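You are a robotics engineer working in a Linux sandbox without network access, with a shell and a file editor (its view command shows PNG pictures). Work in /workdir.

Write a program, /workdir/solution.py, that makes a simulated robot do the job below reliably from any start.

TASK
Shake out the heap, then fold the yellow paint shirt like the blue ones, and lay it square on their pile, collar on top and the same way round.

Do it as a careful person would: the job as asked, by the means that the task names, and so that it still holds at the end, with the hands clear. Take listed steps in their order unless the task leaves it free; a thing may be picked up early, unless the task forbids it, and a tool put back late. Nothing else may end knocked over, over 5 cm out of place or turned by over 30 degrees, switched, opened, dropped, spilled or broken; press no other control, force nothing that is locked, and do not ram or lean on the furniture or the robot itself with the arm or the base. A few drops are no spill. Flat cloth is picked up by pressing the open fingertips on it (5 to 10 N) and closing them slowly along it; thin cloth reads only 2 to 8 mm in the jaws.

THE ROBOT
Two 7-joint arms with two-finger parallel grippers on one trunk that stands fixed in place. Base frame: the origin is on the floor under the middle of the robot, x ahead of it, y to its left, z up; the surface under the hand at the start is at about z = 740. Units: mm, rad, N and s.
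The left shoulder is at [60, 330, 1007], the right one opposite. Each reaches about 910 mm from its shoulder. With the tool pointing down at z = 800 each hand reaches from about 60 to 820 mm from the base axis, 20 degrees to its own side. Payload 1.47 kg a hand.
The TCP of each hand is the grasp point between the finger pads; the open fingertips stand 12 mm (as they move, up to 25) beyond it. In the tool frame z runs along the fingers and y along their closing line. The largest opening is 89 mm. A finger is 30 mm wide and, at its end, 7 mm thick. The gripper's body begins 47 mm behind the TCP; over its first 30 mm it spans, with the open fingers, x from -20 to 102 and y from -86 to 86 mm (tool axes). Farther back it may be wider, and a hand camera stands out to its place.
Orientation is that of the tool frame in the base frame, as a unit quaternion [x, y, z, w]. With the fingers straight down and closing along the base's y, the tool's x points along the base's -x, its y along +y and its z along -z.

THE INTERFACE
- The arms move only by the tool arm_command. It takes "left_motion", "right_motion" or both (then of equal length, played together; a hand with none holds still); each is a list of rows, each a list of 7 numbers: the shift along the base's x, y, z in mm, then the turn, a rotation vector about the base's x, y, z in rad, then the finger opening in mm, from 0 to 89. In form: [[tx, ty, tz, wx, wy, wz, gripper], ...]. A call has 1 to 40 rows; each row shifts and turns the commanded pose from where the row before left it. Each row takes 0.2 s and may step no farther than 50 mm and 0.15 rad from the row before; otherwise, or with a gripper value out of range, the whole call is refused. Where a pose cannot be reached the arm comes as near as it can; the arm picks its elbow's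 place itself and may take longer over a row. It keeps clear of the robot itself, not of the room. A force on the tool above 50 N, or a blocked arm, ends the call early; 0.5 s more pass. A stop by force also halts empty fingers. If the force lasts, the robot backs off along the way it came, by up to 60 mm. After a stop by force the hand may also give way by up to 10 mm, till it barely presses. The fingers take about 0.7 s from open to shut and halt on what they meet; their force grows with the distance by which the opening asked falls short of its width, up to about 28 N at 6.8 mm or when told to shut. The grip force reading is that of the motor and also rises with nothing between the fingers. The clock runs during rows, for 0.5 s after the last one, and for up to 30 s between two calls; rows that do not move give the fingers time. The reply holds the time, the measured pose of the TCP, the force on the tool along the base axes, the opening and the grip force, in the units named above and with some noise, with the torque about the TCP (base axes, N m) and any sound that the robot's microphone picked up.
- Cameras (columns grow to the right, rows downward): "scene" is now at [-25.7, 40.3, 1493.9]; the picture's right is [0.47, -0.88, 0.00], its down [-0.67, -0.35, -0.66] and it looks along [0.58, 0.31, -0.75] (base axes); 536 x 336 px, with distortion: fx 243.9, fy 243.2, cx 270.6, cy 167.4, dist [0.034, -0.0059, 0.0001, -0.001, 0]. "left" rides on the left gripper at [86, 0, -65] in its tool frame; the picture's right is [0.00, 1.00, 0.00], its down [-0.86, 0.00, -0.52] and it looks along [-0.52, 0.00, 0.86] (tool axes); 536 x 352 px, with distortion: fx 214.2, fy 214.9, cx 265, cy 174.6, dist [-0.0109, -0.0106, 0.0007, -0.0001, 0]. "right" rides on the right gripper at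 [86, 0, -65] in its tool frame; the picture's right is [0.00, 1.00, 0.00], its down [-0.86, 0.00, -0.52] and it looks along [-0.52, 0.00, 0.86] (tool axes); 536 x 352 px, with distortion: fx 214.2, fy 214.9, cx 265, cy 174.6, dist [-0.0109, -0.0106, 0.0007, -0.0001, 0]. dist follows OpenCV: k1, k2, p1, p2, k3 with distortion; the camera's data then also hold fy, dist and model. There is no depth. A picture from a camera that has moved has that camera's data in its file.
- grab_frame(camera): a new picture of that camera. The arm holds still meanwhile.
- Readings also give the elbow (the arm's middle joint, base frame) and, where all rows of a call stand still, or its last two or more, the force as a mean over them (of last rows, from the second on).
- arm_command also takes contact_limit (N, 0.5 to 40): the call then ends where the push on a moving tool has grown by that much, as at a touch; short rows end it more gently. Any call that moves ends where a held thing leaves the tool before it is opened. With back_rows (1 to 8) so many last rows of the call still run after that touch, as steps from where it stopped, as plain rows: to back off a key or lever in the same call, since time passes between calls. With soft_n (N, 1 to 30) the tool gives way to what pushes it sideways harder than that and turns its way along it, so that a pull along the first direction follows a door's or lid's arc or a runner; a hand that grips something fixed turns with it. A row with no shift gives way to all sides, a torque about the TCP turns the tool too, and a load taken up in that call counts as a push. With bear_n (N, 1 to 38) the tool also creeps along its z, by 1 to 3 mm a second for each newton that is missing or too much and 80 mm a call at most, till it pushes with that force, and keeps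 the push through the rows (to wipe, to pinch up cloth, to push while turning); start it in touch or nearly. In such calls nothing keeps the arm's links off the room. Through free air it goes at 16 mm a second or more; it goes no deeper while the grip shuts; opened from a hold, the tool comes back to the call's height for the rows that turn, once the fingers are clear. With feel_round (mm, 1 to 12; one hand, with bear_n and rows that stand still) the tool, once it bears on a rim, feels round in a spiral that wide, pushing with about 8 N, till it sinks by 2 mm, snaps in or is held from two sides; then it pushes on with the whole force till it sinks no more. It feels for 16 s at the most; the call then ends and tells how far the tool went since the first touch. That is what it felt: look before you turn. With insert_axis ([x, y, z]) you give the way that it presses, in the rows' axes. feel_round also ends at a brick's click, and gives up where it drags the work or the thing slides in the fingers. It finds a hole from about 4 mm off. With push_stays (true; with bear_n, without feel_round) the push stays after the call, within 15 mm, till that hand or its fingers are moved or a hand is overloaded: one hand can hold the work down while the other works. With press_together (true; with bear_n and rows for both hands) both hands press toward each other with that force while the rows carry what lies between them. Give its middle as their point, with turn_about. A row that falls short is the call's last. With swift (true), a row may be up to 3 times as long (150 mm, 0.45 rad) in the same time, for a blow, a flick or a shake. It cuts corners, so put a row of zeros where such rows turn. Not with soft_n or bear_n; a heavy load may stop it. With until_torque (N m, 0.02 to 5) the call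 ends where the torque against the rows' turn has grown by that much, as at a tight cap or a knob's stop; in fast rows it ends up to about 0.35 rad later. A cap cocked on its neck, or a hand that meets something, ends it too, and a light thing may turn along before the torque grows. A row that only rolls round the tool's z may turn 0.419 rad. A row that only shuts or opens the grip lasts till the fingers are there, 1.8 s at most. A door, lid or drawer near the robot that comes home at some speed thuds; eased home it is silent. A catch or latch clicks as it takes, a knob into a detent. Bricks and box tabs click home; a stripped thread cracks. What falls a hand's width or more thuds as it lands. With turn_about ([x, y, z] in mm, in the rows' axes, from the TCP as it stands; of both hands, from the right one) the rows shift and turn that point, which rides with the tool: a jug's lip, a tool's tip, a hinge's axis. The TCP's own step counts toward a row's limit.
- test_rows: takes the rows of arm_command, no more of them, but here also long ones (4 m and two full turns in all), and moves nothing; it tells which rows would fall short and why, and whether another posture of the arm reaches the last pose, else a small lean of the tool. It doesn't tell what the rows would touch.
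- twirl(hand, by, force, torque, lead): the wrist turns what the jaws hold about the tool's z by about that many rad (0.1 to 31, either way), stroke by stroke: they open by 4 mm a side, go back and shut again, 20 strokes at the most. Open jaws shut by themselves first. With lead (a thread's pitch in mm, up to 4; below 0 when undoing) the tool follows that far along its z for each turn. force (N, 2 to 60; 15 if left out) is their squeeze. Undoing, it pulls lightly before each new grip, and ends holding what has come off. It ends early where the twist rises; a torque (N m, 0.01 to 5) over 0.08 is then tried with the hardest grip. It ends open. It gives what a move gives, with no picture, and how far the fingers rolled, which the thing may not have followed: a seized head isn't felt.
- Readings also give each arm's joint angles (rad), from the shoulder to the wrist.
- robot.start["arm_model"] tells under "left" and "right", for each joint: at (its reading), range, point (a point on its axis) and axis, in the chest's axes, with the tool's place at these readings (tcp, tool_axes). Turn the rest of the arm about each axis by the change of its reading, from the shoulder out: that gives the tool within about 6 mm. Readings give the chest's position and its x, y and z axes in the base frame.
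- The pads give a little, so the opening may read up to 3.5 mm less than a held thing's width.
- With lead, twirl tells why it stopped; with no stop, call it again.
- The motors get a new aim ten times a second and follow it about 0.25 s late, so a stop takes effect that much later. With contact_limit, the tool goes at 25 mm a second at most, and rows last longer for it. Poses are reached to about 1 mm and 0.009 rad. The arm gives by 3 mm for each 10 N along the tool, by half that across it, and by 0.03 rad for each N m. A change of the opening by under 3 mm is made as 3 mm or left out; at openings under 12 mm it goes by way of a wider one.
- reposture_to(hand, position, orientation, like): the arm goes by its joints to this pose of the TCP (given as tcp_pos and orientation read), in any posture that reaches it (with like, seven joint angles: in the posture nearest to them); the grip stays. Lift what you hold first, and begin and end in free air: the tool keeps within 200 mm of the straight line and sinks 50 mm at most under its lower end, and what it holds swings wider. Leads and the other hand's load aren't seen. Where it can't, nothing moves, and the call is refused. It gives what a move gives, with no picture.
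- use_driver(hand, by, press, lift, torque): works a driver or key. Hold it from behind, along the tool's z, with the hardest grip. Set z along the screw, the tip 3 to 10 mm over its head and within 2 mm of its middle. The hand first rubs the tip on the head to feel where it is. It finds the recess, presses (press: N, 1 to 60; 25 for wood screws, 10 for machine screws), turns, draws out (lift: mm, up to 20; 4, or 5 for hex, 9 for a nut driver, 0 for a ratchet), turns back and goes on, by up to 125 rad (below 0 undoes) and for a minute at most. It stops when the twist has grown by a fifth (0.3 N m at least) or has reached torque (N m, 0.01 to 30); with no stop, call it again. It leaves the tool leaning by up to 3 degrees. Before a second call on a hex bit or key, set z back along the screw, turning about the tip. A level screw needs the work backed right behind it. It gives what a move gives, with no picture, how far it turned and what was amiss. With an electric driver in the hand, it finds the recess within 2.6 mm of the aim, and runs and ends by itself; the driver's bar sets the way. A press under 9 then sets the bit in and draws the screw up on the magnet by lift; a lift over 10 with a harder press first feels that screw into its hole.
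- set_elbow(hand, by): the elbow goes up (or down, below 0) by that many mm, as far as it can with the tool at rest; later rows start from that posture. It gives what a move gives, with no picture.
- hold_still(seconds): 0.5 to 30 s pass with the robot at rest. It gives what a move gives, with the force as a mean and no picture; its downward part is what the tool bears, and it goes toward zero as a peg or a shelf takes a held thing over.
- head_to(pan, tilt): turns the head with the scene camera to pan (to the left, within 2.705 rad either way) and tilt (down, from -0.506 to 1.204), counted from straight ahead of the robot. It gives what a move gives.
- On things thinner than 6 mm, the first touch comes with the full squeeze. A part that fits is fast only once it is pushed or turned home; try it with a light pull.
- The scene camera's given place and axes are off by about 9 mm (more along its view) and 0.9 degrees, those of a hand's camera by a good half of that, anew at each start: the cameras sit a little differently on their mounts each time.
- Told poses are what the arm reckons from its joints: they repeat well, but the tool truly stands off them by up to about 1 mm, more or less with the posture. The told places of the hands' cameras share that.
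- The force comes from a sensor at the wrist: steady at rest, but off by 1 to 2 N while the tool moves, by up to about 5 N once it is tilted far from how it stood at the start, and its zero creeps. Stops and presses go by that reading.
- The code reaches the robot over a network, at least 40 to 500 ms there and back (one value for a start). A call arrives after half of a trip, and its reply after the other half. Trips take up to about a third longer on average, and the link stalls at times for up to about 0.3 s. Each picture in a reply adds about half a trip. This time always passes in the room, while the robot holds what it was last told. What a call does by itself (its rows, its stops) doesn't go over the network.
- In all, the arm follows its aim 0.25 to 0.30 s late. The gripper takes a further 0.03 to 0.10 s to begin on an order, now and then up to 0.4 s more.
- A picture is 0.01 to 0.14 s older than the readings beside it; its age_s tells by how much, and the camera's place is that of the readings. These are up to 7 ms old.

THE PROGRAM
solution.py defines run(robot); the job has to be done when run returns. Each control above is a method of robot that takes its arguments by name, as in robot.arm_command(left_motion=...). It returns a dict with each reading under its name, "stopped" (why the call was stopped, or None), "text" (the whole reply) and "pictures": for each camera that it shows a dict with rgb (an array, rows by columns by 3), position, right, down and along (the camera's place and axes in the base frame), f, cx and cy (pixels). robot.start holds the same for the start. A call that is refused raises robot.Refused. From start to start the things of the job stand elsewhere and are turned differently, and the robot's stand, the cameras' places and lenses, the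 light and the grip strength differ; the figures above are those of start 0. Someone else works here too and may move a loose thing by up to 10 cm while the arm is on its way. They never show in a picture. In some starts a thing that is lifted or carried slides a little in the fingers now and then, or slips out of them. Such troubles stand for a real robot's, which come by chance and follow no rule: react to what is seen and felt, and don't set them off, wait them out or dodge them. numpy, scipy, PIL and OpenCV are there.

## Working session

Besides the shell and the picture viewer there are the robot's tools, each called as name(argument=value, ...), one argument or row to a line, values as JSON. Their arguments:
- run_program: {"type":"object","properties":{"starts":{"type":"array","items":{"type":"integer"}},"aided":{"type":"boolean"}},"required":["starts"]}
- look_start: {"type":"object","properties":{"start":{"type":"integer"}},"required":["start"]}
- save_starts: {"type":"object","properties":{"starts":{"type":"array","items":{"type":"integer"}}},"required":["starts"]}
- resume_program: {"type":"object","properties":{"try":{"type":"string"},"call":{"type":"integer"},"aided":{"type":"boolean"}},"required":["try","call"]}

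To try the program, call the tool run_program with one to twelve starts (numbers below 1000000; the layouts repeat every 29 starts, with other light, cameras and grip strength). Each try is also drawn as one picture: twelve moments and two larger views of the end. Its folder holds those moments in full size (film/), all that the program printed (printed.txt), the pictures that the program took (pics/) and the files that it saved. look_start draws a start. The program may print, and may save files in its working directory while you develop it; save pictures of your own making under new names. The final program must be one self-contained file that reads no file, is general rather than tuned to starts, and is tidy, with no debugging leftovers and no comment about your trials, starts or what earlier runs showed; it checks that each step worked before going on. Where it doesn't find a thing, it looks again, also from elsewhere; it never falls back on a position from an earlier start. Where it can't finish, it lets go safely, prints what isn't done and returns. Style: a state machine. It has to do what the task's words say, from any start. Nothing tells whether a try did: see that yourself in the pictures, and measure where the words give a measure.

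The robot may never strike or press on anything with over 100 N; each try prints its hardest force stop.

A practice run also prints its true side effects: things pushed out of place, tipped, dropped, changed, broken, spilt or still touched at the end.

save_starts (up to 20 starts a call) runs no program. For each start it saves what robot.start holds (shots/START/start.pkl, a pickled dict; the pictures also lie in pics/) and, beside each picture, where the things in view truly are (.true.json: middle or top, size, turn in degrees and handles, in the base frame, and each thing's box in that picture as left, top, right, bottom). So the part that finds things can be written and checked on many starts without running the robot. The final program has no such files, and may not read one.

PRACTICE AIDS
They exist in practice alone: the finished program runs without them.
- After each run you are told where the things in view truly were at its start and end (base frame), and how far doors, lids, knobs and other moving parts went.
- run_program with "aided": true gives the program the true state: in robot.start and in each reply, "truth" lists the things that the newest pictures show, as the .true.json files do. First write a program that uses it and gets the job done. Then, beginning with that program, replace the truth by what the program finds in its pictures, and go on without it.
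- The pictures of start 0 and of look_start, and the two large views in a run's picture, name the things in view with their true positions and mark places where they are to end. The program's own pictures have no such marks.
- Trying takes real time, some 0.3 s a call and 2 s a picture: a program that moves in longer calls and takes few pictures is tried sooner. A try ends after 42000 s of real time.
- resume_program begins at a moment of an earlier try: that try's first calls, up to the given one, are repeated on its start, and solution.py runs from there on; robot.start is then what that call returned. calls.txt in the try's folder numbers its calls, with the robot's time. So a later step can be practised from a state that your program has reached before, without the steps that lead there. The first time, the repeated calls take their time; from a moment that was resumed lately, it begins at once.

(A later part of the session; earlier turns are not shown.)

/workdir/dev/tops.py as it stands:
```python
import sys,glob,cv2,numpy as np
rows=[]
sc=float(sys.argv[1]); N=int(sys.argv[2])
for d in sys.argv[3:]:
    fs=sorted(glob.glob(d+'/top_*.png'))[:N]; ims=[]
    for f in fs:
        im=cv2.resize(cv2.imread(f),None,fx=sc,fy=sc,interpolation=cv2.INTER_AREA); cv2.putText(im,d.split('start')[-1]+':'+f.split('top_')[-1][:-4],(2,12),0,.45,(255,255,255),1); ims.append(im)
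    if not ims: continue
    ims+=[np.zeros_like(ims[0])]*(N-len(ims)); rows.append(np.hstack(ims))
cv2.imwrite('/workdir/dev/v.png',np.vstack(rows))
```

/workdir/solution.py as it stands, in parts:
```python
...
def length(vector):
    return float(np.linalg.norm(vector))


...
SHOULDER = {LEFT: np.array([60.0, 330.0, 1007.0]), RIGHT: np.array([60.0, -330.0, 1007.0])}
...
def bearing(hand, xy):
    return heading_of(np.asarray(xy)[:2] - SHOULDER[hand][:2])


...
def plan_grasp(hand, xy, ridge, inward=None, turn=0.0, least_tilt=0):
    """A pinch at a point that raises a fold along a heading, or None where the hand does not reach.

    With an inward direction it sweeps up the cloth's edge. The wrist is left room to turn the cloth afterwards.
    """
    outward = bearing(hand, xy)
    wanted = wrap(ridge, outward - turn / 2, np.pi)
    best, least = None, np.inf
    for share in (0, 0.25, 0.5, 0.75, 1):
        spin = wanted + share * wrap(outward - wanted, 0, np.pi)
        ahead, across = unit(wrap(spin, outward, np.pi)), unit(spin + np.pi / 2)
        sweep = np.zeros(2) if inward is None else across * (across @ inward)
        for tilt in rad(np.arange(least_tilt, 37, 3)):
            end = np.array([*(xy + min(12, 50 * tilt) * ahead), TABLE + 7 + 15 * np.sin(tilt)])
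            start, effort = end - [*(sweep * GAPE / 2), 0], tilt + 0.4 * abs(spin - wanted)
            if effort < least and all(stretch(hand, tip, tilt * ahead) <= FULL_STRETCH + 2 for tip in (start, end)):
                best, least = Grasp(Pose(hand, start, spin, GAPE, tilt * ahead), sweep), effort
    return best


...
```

```bash
cd /workdir && python3 - <<'EOF'
s=open('solution.py').read()
def rep(a,b):
    global s
    assert s.count(a)==1,(s.count(a),a); s=s.replace(a,b)
rep('''    outward = bearing(hand, xy)
''','''    if length(xy - SHOULDER[hand][:2]) < 178:
        return None
    outward = bearing(hand, xy)
''')
open('solution.py','w').write(s)
EOF
cd dev; python3 dry.py 009 55 2>&1 | cut -c1-110
```

```text
55 first clock 8 gap 286(look:0/10:L31R28) {'left': [-1.1, 2.3], 'right': [-2.1, -0.5]}  bad 0
55:2 lay_by_ends clock 16 gap 126(pinch:4/7:L30R28) {'left': [-1.1, 0.1], 'right': [-1.0, -0.4]}  bad 0
55:3 lay_by_side clock 22 gap 45(pinch:5/9:L22R43) {'left': [-2.6, -0.2], 'right': [-1.9, -0.4]}  bad 0
55:4 lay_by_side clock 22 gap 66(pinch:5/9:L22R22) {'left': [-2.6, -0.3], 'right': [-2.0, -0.4]}  bad 0
55:5 lay_by_ends clock 17 gap 79(hold_up:0/6:L29R28) {'left': [-2.3, -0.6], 'right': [-0.7, 0.9]}  bad 0
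55:6 lay_by_side clock 22 gap 54(pinch:7/9:L22R22) {'left': [-2.6, -0.3], 'right': [-2.0, 0.7]}  bad 0
55:7 lay_by_ends clock 16 gap 138(hold_up:0/6:L30R28) {'left': [-2.3, 1.1], 'right': [-0.7, 0.1]}  bad 0
55:8 shake_out clock 8 gap 174(look:2/11:L29R28) {'left': [-0.9, 0.7], 'right': [-0.4, -0.0]}  bad 0
55:9 lay_by_side clock 21 gap 109(pinch:8/9:L31R28) {'left': [-0.9, 1.1], 'right': [-0.6, 1.5]}  bad 0
55:10 lay_by_side clock 21 gap 103(pinch:8/9:L31R28) {'left': [-0.5, 1.0], 'right': [-0.6, 1.3]}  bad 0
```

run_program(
  starts=[63,67,72,74,80,81,82,84,30,50,54,56],
  aided=true,
)

```text
start 63: the program ran to its end; ended at 252 s after 93 calls; force stops 0; side effects: none; picture: runs/010_start63/film.png
truly, at the start (base frame, mm): yellow paint shirt middle [522.0, 411.0, 772.0], its own corners (two of the hem, then the upper outer ends) [[601.0, 416.0, 741.0], [529.0, 407.0, 741.0], [472.0, 509.0, 741.0], [577.0, 334.0, 741.0]], the middle of its top edge [438.0, 433.0, 745.0], 20% lying open; folded paint shirt middle [407.0, 17.0, 771.0], turned -84.0 degrees; folded paint shirt middle [419.0, 26.0, 750.0], turned -87.0 degrees
truly, at the end (base frame, mm): yellow paint shirt middle [461.0, 497.0, 756.0], its own corners (two of the hem, then the upper outer ends) [[367.0, 333.0, 746.0], [456.0, 267.0, 743.0], [487.0, 452.0, 741.0], [412.0, 577.0, 746.0]], the middle of its top edge [570.0, 644.0, 743.0], 38% lying open; folded paint shirt middle [404.0, 17.0, 771.0], turned -84.0 degrees; folded paint shirt middle [416.0, 25.0, 750.0], turned -87.0 degrees
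On the pile: 200 x 229 mm, edges within 16 mm, 12 mm sticking out.
Not done: the yellow shirt does not lie neatly folded and square on the pile.
survey shake_out shake lay_by_ends lay_by_ends shake_out shake lay_by_ends lay_by_side lay_by_side lay_by_side fold_far_side fold_in_half stack hanging laid inspect start_over shake_out pick_up shake give_up

start 67: the program ran to its end; ended at 201 s after 70 calls; force stops 0; side effects: none; picture: runs/010_start67/film.png
truly, at the start (base frame, mm): yellow paint shirt middle [622.0, 361.0, 772.0], its own corners (two of the hem, then the upper outer ends) [[701.0, 366.0, 741.0], [629.0, 357.0, 741.0], [572.0, 459.0, 741.0], [677.0, 284.0, 741.0]], the middle of its top edge [538.0, 383.0, 745.0], 20% lying open; folded paint shirt middle [513.0, -38.0, 771.0], turned -98.0 degrees; folded paint shirt middle [523.0, -41.0, 750.0], turned -101.0 degrees
truly, at the end (base frame, mm): yellow paint shirt middle [501.0, 442.0, 746.0], its own corners (two of the hem, then the upper outer ends) [[617.0, 226.0, 742.0], [437.0, 215.0, 762.0], [494.0, 551.0, 747.0], [691.0, 559.0, 741.0]], the middle of its top edge [460.0, 633.0, 742.0], 69% lying open; folded paint shirt middle [513.0, -38.0, 771.0], turned -98.0 degrees; folded paint shirt middle [523.0, -41.0, 750.0], turned -101.0 degrees
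Not done: the yellow shirt does not lie neatly folded and square on the pile.
survey shake_out shake lay_by_ends lay_by_side smooth lay_by_side smooth lay_by_side lay_by_side smooth give_up

start 72: the program ran to its end; ended at 202 s after 62 calls; force stops 0; side effects: none; picture: runs/010_start72/film.png
truly, at the start (base frame, mm): yellow paint shirt middle [522.0, 411.0, 772.0], its own corners (two of the hem, then the upper outer ends) [[601.0, 415.0, 741.0], [529.0, 407.0, 741.0], [473.0, 509.0, 741.0], [577.0, 334.0, 741.0]], the middle of its top edge [438.0, 433.0, 745.0], 20% lying open; folded paint shirt middle [425.0, 120.0, 771.0], turned -92.0 degrees; folded paint shirt middle [435.0, 121.0, 750.0], turned -95.0 degrees
truly, at the end (base frame, mm): yellow paint shirt middle [415.0, 611.0, 758.0], its own corners (two of the hem, then the upper outer ends) [[482.0, 753.0, 747.0], [392.0, 601.0, 745.0], [324.0, 397.0, 742.0], [512.0, 797.0, 750.0]], the middle of its top edge [425.0, 614.0, 742.0], 31% lying open; folded paint shirt middle [425.0, 120.0, 771.0], turned -92.0 degrees; folded paint shirt middle [435.0, 121.0, 750.0], turned -95.0 degrees
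Not done: the yellow shirt does not lie neatly folded and square on the pile.
survey shake_out shake shake_out shake shake_out shake shake_out shake shake_out shake shake_out shake shake_out shake shake_out shake shake_out shake shake_out shake give_up

start 74: the program ran to its end; ended at 147 s after 59 calls; force stops 0; side effects: none; picture: runs/010_start74/film.png
truly, at the start (base frame, mm): yellow paint shirt middle [572.0, 311.0, 772.0], its own corners (two of the hem, then the upper outer ends) [[651.0, 316.0, 741.0], [579.0, 307.0, 741.0], [522.0, 409.0, 741.0], [627.0, 234.0, 741.0]], the middle of its top edge [488.0, 333.0, 745.0], 20% lying open; folded paint shirt middle [457.0, -79.0, 771.0], turned -80.0 degrees; folded paint shirt middle [467.0, -67.0, 750.0], turned -82.0 degrees; thin pin middle [386.0, 735.0, 774.0], turned 90.0 degrees; thick pin middle [425.0, 736.0, 774.0], turned 90.0 degrees; thick pin middle [464.0, 735.0, 774.0], turned 90.0 degrees; thick pin middle [385.0, 776.0, 774.0], turned 90.0 degrees; thin pin middle [465.0, 776.0, 774.0], turned 90.0 degrees; guide peg middle [424.0, 775.0, 765.0], turned 90.0 degrees; pin block middle [445.0, 755.0, 753.0], turned -90.0 degrees; thin pin middle [505.0, 776.0, 774.0], turned 90.0 degrees; clamp knob middle [585.0, 755.0, 749.0], turned 90.0 degrees; shirt basket middle [790.0, -105.0, 782.0], turned -180.0 degrees
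truly, at the end (base frame, mm): yellow paint shirt middle [443.0, -81.0, 794.0], its own corners (two of the hem, then the upper outer ends) [[475.0, 24.0, 746.0], [519.0, -141.0, 783.0], [486.0, -38.0, 801.0], [497.0, -107.0, 797.0]], the middle of its top edge [572.0, -66.0, 781.0], 32% lying open; folded paint shirt middle [456.0, -79.0, 771.0], turned -80.0 degrees; folded paint shirt middle [467.0, -67.0, 750.0], turned -82.0 degrees
On the pile: 189 x 248 mm, edges within 13 mm, 13 mm sticking out.
Done.
survey shake_out shake lay_by_ends lay_by_side smooth lay_by_side fold_far_side fold_in_half stack hanging laid inspect

start 80: the program ran to its end; ended at 146 s after 59 calls; force stops 0; side effects: none; picture: runs/010_start80/film.png
truly, at the start (base frame, mm): yellow paint shirt middle [472.0, 361.0, 772.0], its own corners (two of the hem, then the upper outer ends) [[551.0, 366.0, 741.0], [479.0, 357.0, 741.0], [422.0, 459.0, 741.0], [527.0, 284.0, 741.0]], the middle of its top edge [388.0, 383.0, 745.0], 20% lying open; folded paint shirt middle [349.0, -25.0, 771.0], turned -97.0 degrees; folded paint shirt middle [359.0, -28.0, 750.0], turned -99.0 degrees; shirt basket middle [690.0, -55.0, 782.0], turned -180.0 degrees; thick pin middle [364.0, 785.0, 774.0], turned 90.0 degrees; thick pin middle [325.0, 786.0, 774.0], turned 90.0 degrees; thin pin middle [286.0, 785.0, 774.0], turned 90.0 degrees; thin pin middle [405.0, 826.0, 774.0], turned 90.0 degrees; thin pin middle [365.0, 826.0, 774.0], turned 90.0 degrees
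truly, at the end (base frame, mm): yellow paint shirt middle [336.0, -24.0, 795.0], its own corners (two of the hem, then the upper outer ends) [[423.0, 47.0, 786.0], [405.0, -84.0, 786.0], [417.0, -18.0, 784.0], [360.0, -57.0, 786.0]], the middle of its top edge [460.0, -22.0, 783.0], 31% lying open; folded paint shirt middle [349.0, -24.0, 771.0], turned -97.0 degrees; folded paint shirt middle [359.0, -28.0, 750.0], turned -99.0 degrees
On the pile: 200 x 240 mm, edges within 12 mm, 4 mm sticking out.
Done.
survey shake_out shake lay_by_ends lay_by_side smooth lay_by_side fold_far_side fold_in_half stack hanging laid inspect

start 81: the program ran to its end; ended at 211 s after 74 calls; force stops 0; side effects: none; picture: runs/010_start81/film.png
truly, at the start (base frame, mm): yellow paint shirt middle [528.0, 429.0, 772.0], its own corners (two of the hem, then the upper outer ends) [[449.0, 425.0, 741.0], [521.0, 433.0, 741.0], [577.0, 331.0, 741.0], [473.0, 506.0, 741.0]], the middle of its top edge [612.0, 407.0, 745.0], 20% lying open; folded paint shirt middle [419.0, 89.0, 771.0], turned -76.0 degrees; folded paint shirt middle [429.0, 101.0, 750.0], turned -79.0 degrees
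truly, at the end (base frame, mm): yellow paint shirt middle [403.0, 85.0, 795.0], its own corners (two of the hem, then the upper outer ends) [[420.0, 180.0, 788.0], [478.0, 30.0, 789.0], [486.0, 130.0, 789.0], [441.0, 78.0, 788.0]], the middle of its top edge [528.0, 125.0, 781.0], 32% lying open; folded paint shirt middle [416.0, 88.0, 771.0], turned -76.0 degrees; folded paint shirt middle [426.0, 101.0, 750.0], turned -79.0 degrees
On the pile: 200 x 250 mm, edges within 11 mm, 3 mm sticking out.
Done.
survey shake_out shake shake_out shake lay_by_ends lay_by_side lay_by_side smooth lay_by_side fold_far_side fold_in_half stack hanging laid inspect

start 82: the program ran to its end; ended at 201 s after 83 calls; force stops 0; side effects: none; picture: runs/010_start82/film.png
truly, at the start (base frame, mm): yellow paint shirt middle [478.0, 329.0, 772.0], its own corners (two of the hem, then the upper outer ends) [[399.0, 325.0, 741.0], [471.0, 333.0, 741.0], [527.0, 231.0, 741.0], [423.0, 406.0, 741.0]], the middle of its top edge [562.0, 307.0, 745.0], 20% lying open; folded paint shirt middle [355.0, -112.0, 771.0], turned -88.0 degrees; folded paint shirt middle [365.0, -108.0, 750.0], turned -91.0 degrees; shirt basket middle [698.0, -69.0, 782.0], turned 179.0 degrees; thick pin middle [364.0, 735.0, 774.0], turned 90.0 degrees; thick pin middle [325.0, 736.0, 774.0], turned 90.0 degrees; thin pin middle [405.0, 776.0, 774.0], turned 90.0 degrees; thin pin middle [286.0, 735.0, 774.0], turned 90.0 degrees; thin pin middle [365.0, 776.0, 774.0], turned 90.0 degrees; clamp knob middle [485.0, 755.0, 749.0], turned 90.0 degrees
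truly, at the end (base frame, mm): yellow paint shirt middle [338.0, -121.0, 793.0], its own corners (two of the hem, then the upper outer ends) [[378.0, -37.0, 788.0], [392.0, -196.0, 789.0], [445.0, -140.0, 789.0], [393.0, -123.0, 792.0]], the middle of its top edge [468.0, -103.0, 784.0], 33% lying open; folded paint shirt middle [350.0, -112.0, 771.0], turned -87.0 degrees; folded paint shirt middle [361.0, -106.0, 750.0], turned -90.0 degrees
On the pile: 205 x 254 mm, edges within 22 mm, 8 mm sticking out.
Not done: the yellow shirt does not lie neatly folded and square on the pile.
survey shake_out shake lay_by_ends lay_by_side smooth lay_by_side lay_by_side smooth lay_by_side fold_far_side fold_in_half stack hanging laid inspect start_over give_up

start 84: the program ran to its end; ended at 206 s after 62 calls; force stops 0; side effects: none; picture: runs/010_start84/film.png
truly, at the start (base frame, mm): yellow paint shirt middle [472.0, 411.0, 772.0], its own corners (two of the hem, then the upper outer ends) [[551.0, 416.0, 741.0], [479.0, 407.0, 741.0], [422.0, 509.0, 741.0], [527.0, 334.0, 741.0]], the middle of its top edge [388.0, 433.0, 745.0], 20% lying open; folded paint shirt middle [369.0, 85.0, 771.0], turned -72.0 degrees; folded paint shirt middle [378.0, 96.0, 750.0], turned -74.0 degrees
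truly, at the end (base frame, mm): yellow paint shirt middle [370.0, 520.0, 755.0], its own corners (two of the hem, then the upper outer ends) [[401.0, 608.0, 743.0], [470.0, 768.0, 747.0], [440.0, 496.0, 741.0], [311.0, 439.0, 741.0]], the middle of its top edge [395.0, 358.0, 742.0], 41% lying open; folded paint shirt middle [369.0, 85.0, 771.0], turned -72.0 degrees; folded paint shirt middle [378.0, 96.0, 750.0], turned -74.0 degrees
Not done: the yellow shirt does not lie neatly folded and square on the pile.
survey shake_out shake shake_out shake shake_out shake shake_out shake shake_out shake shake_out shake shake_out shake shake_out shake shake_out shake shake_out shake give_up

start 30: the program ran to its end; ended at 206 s after 61 calls; force stops 0; side effects: none; picture: runs/010_start30/film.png
truly, at the start (base frame, mm): yellow paint shirt middle [472.0, 361.0, 772.0], its own corners (two of the hem, then the upper outer ends) [[551.0, 365.0, 741.0], [479.0, 357.0, 741.0], [423.0, 459.0, 741.0], [527.0, 284.0, 741.0]], the middle of its top edge [388.0, 383.0, 745.0], 20% lying open; folded paint shirt middle [361.0, 65.0, 771.0], turned -78.0 degrees; folded paint shirt middle [371.0, 78.0, 750.0], turned -80.0 degrees
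truly, at the end (base frame, mm): yellow paint shirt middle [391.0, 482.0, 748.0], its own corners (two of the hem, then the upper outer ends) [[418.0, 250.0, 752.0], [345.0, 297.0, 767.0], [405.0, 635.0, 748.0], [607.0, 534.0, 741.0]], the middle of its top edge [400.0, 672.0, 742.0], 62% lying open; folded paint shirt middle [361.0, 65.0, 771.0], turned -78.0 degrees; folded paint shirt middle [371.0, 78.0, 750.0], turned -80.0 degrees; shirt basket middle [690.0, -41.0, 782.0], turned 178.0 degrees
Not done: the yellow shirt does not lie neatly folded and square on the pile.
survey shake_out shake shake_out shake shake_out shake shake_out shake shake_out shake shake_out shake lay_by_ends lay_by_side smooth give_up

start 50: the program ran to its end; ended at 172 s after 62 calls; force stops 0; side effects: none; picture: runs/010_start50/film.png
truly, at the start (base frame, mm): yellow paint shirt middle [578.0, 379.0, 772.0], its own corners (two of the hem, then the upper outer ends) [[499.0, 375.0, 741.0], [571.0, 383.0, 741.0], [627.0, 281.0, 741.0], [523.0, 456.0, 741.0]], the middle of its top edge [662.0, 357.0, 745.0], 20% lying open; folded paint shirt middle [477.0, -24.0, 771.0], turned -87.0 degrees; folded paint shirt middle [489.0, -18.0, 750.0], turned -89.0 degrees; thin pin middle [386.0, 785.0, 774.0], turned 90.0 degrees; thick pin middle [425.0, 786.0, 774.0], turned 90.0 degrees; thick pin middle [464.0, 785.0, 774.0], turned 90.0 degrees; thick pin middle [385.0, 826.0, 774.0], turned 90.0 degrees; thin pin middle [465.0, 826.0, 774.0], turned 90.0 degrees
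truly, at the end (base frame, mm): yellow paint shirt middle [491.0, 453.0, 754.0], its own corners (two of the hem, then the upper outer ends) [[384.0, 282.0, 759.0], [392.0, 267.0, 742.0], [529.0, 399.0, 748.0], [531.0, 496.0, 745.0]], the middle of its top edge [598.0, 588.0, 742.0], 36% lying open; folded paint shirt middle [477.0, -24.0, 771.0], turned -87.0 degrees; folded paint shirt middle [489.0, -18.0, 750.0], turned -89.0 degrees
On the pile: 193 x 232 mm, edges within 14 mm, 11 mm sticking out.
Not done: the yellow shirt does not lie neatly folded and square on the pile.
survey shake_out shake lay_by_ends lay_by_side lay_by_side fold_far_side fold_in_half stack hanging laid inspect start_over shake_out pick_up shake give_up

start 54: the program ran to its end; ended at 149 s after 59 calls; force stops 0; side effects: none; picture: runs/010_start54/film.png
truly, at the start (base frame, mm): yellow paint shirt middle [478.0, 379.0, 772.0], its own corners (two of the hem, then the upper outer ends) [[399.0, 375.0, 741.0], [471.0, 383.0, 741.0], [527.0, 281.0, 741.0], [423.0, 456.0, 741.0]], the middle of its top edge [562.0, 357.0, 745.0], 20% lying open; folded paint shirt middle [351.0, -27.0, 771.0], turned -92.0 degrees; folded paint shirt middle [361.0, -26.0, 750.0], turned -94.0 degrees; thin pin middle [286.0, 785.0, 774.0], turned 90.0 degrees; thick pin middle [325.0, 786.0, 774.0], turned 90.0 degrees; thick pin middle [364.0, 785.0, 774.0], turned 90.0 degrees; shirt basket middle [690.0, -55.0, 782.0], turned -180.0 degrees; thin pin middle [365.0, 826.0, 774.0], turned 90.0 degrees; thick pin middle [285.0, 826.0, 774.0], turned 90.0 degrees; pin block middle [345.0, 805.0, 753.0], turned -90.0 degrees; thin pin middle [405.0, 826.0, 774.0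], turned 90.0 degrees; guide peg middle [324.0, 825.0, 765.0], turned 90.0 degrees
truly, at the end (base frame, mm): yellow paint shirt middle [330.0, -26.0, 796.0], its own corners (two of the hem, then the upper outer ends) [[384.0, 52.0, 794.0], [411.0, -91.0, 783.0], [402.0, -6.0, 790.0], [347.0, -50.0, 796.0]], the middle of its top edge [454.0, -34.0, 783.0], 31% lying open; folded paint shirt middle [350.0, -27.0, 771.0], turned -92.0 degrees
On the pile: 197 x 233 mm, edges within 16 mm, 10 mm sticking out.
Done.
survey shake_out shake lay_by_ends lay_by_side smooth lay_by_side fold_far_side fold_in_half stack hanging laid inspect

start 56: the program ran to its end; ended at 174 s after 71 calls; force stops 0; side effects: none; picture: runs/010_start56/film.png
truly, at the start (base frame, mm): yellow paint shirt middle [522.0, 411.0, 772.0], its own corners (two of the hem, then the upper outer ends) [[601.0, 415.0, 741.0], [529.0, 407.0, 741.0], [473.0, 509.0, 741.0], [577.0, 334.0, 741.0]], the middle of its top edge [438.0, 433.0, 745.0], 20% lying open; folded paint shirt middle [393.0, 72.0, 771.0], turned -90.0 degrees; folded paint shirt middle [403.0, 74.0, 750.0], turned -93.0 degrees; shirt basket middle [736.0, 31.0, 782.0], turned 180.0 degrees
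truly, at the end (base frame, mm): yellow paint shirt middle [373.0, 77.0, 796.0], its own corners (two of the hem, then the upper outer ends) [[428.0, 147.0, 791.0], [444.0, 28.0, 783.0], [430.0, 113.0, 796.0], [395.0, 70.0, 796.0]], the middle of its top edge [504.0, 74.0, 783.0], 30% lying open; folded paint shirt middle [393.0, 72.0, 771.0], turned -90.0 degrees
On the pile: 184 x 245 mm, edges within 14 mm, 5 mm sticking out.
Done.
survey shake_out shake lay_by_ends lay_by_side lay_by_side lay_by_side lay_by_side fold_far_side fold_in_half stack hanging laid inspect
```

```bash
cd /workdir && python3 dev/tops.py 0.37 10 runs/010_start{72,84,30,67,82,56,63,81}
```

```text
(no output)
```

View /workdir/dev/v.png

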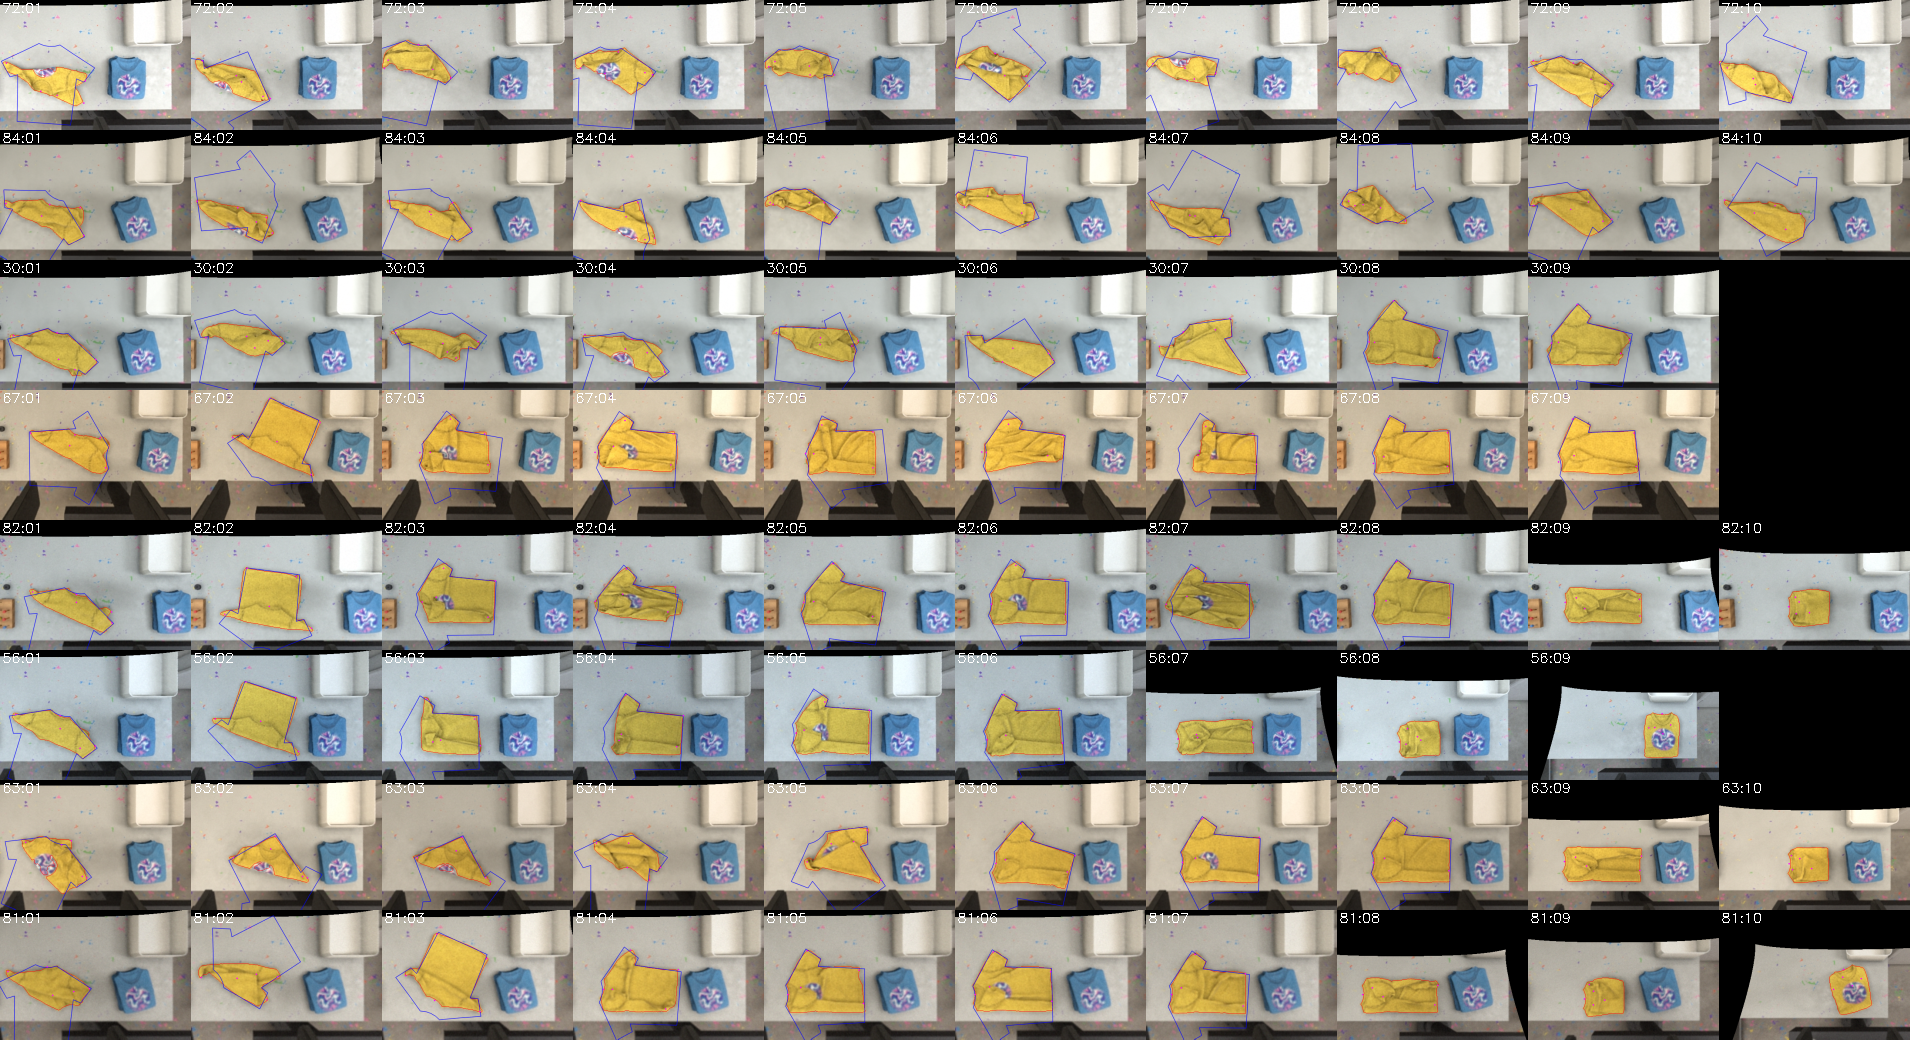

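```bash
cd /workdir; cat > dev/pick.py <<'EOF'
import sys,cv2,numpy as np,re
ims=[]
for a in sys.argv[2:]:
    run,st,k=a.split(':'); d=f'/workdir/runs/{run}_start{st}'; im=cv2.imread(f'{d}/top_{int(k):02d}.png')
    hsv=cv2.cvtColor(im,cv2.COLOR_BGR2HSV); mk=cv2.morphologyEx(((hsv[...,0]>18)&(hsv[...,0]<35)&(hsv[...,1]>120)).astype(np.uint8),cv2.MORPH_OPEN,np.ones((7,7)))
    ys,xs=np.nonzero(mk); c=(float(np.median(xs)),float(np.median(ys))-15)
    im=cv2.resize(cv2.getRectSubPix(im,(270,230),c),(338,288),interpolation=cv2.INTER_CUBIC); cv2.putText(im,a,(2,14),0,.5,(0,0,0),1); ims.append(im)
    m=re.search(r'(## +shares[^\n]*\n)?## <%d>[^\n]*(\n## +length \d+)?'%int(k),open(d+'/detail.txt').read()); print(a,re.sub(r'[#\s]+',' ',m.group(0))[:150])
n=int(sys.argv[1]); ims+=[ims[0]*0]*(-len(ims)%n); cv2.imwrite('/workdir/dev/v.png',np.vstack([np.hstack(ims[i:i+n]) for i in range(0,len(ims),n)]))
EOF
python3 dev/pick.py 5 010:67:{3,4,5,6,7,8,9} 010:56:4 010:63:6 010:82:5 010:30:{8,9} 010:81:4 010:74:{3,4}
```

```text
010:67:3  shares [0. 0.52 0.79 0.95] near [52. 65. 73. 77. 86.] <3> score 0.33 area 86232 print 3092 heading 83 length 362
010:67:4  shares [0.95 1. 0.71 0.84] near [60. 61. 58. 52. 52.] <4> score 0.43 area 92888 print 1876 heading 87
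010:67:5  shares [0. 0.7 0.92 0.95] near [-7. 85. 67. 55. 54.] <5> score 0.35 area 87248 print 0 heading 96 length 366
010:67:6  shares [0.63 1. 0.71 1. ] near [ 3. 10. 34. 59. 78.] <6> score 0.43 area 84108 print 0 heading 85
010:67:7  shares [0.95 0.96 0.38 0. ] near [62. 66. 66. 64. -0.] <7> score 0.28 area 72860 print 656 heading 87 length 327
010:67:8  shares [1. 1. 1. 1.] near [82. 82. 72. 58. 55.] <8> score 0.49 area 97024 print 0 heading 94 length 401
010:67:9  shares [1. 1. 1. 0.89] near [83. 82. 69. 53. 43.] <9> score 0.53 area 97908 print 0 heading 96
010:56:4  shares [1. 1. 0.96 0. ] near [68. 69. 71. 76. 80.] <4> score 0.43 area 89136 print 0 heading 87 length 360
010:63:6  shares [0.95 1. 1. 1. ] near [ 54. 57. 69. 87. 101.] <6> score 0.49 area 96888 print 0 heading 77 length 406
010:82:5  shares [0.89 1. 1. 1. ] near [ 40. 61. 77. 91. 103.] <5> score 0.48 area 101804 print 0 heading 79 length 430
010:30:8  shares [0.16 0.57 1. 1. ] near [ 66. 72. 81. 98. 107.] <8> score 0.41 area 93740 print 0 heading 79 length 356
010:30:9  shares [0.21 0.87 1. 0.89] near [32. 51. 70. 83. 92.] <9> score 0.45 area 93396 print 0 heading 79
010:81:4  shares [0.74 0.91 0.71 1. ] near [ 65. 83. 92. 97. 100.] <4> score 0.37 area 99260 print 0 heading 85 length 398
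010:74:3  shares [1. 1. 0.79 0.26] near [80. 87. 87. 87. 58.] <3> score 0.43 area 95104 print 2204 heading 87 length 368
010:74:4  shares [1. 1. 0.71 0.37] near [68. 74. 75. 74. 71.] <4> score 0.43 area 93064 print 1792 heading 88
```

View /workdir/dev/v.png

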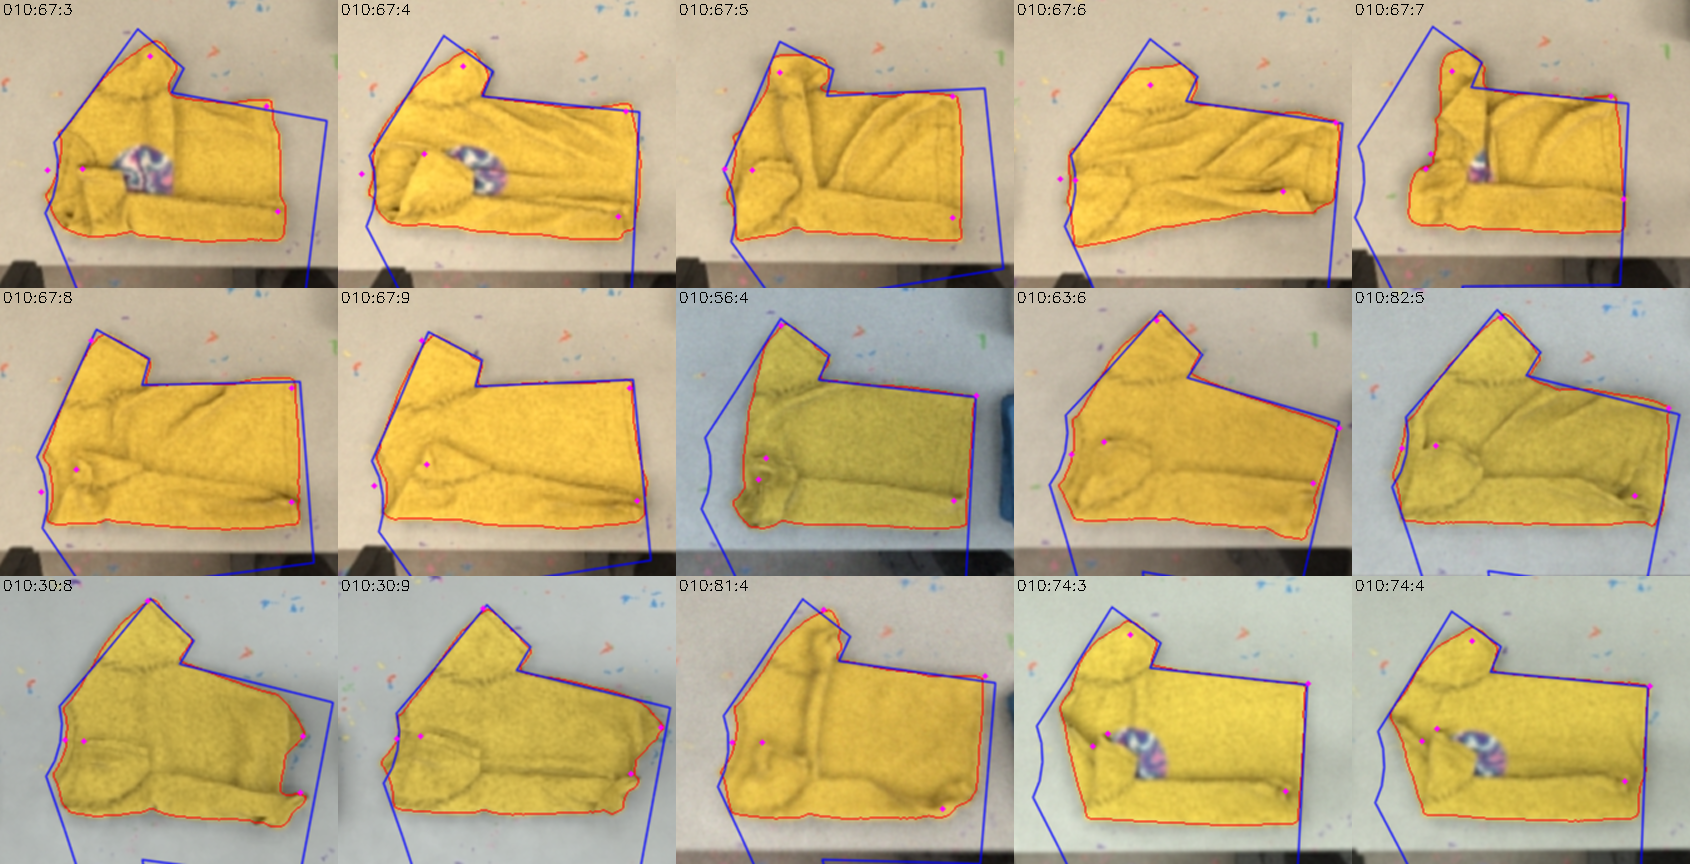

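```bash
cd /workdir; wc -l solution.py; ls dev runs | head -150
```

```text
1115 solution.py
dev:
__pycache__
a.py
cal.py
devlog.py
dry.py
dry2.py
ends.py
exp3.py
exp4.py
exp5.py
exp6.py
fit.py
fittest.py
flapstat.py
gates.py
geo.py
kin.py
lib.py
m_left_0.png
m_left_12.png
m_left_24.png
m_right_0.png
m_right_12.png
m_right_24.png
m_scene_0.png
m_scene_12.png
m_scene_24.png
mont.py
one.py
pertest.py
pick.py
rej.py
sides.py
synth.py
tops.py
v.png
variants.py
vis.py
why.py

runs:
002_start1
004_start0
005_start0
005_start2
005_start24
005_start6
006_start0
006_start1
006_start11
006_start13
006_start17
006_start2
006_start24
006_start3
006_start4
006_start6
006_start7
006_start9
007_start0
007_start1
007_start11
007_start13
007_start14
007_start17
007_start24
007_start3
007_start4
007_start6
007_start7
007_start9
008_start0
008_start1
008_start11
008_start13
008_start14
008_start17
008_start24
008_start3
008_start4
008_start6
008_start7
008_start9
009_start34
009_start38
009_start39
009_start41
009_start43
009_start45
009_start48
009_start51
009_start52
009_start53
009_start55
009_start57
010_start30
010_start50
010_start54
010_start56
010_start63
010_start67
010_start72
010_start74
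010_start80
010_start81
010_start82
010_start84
```

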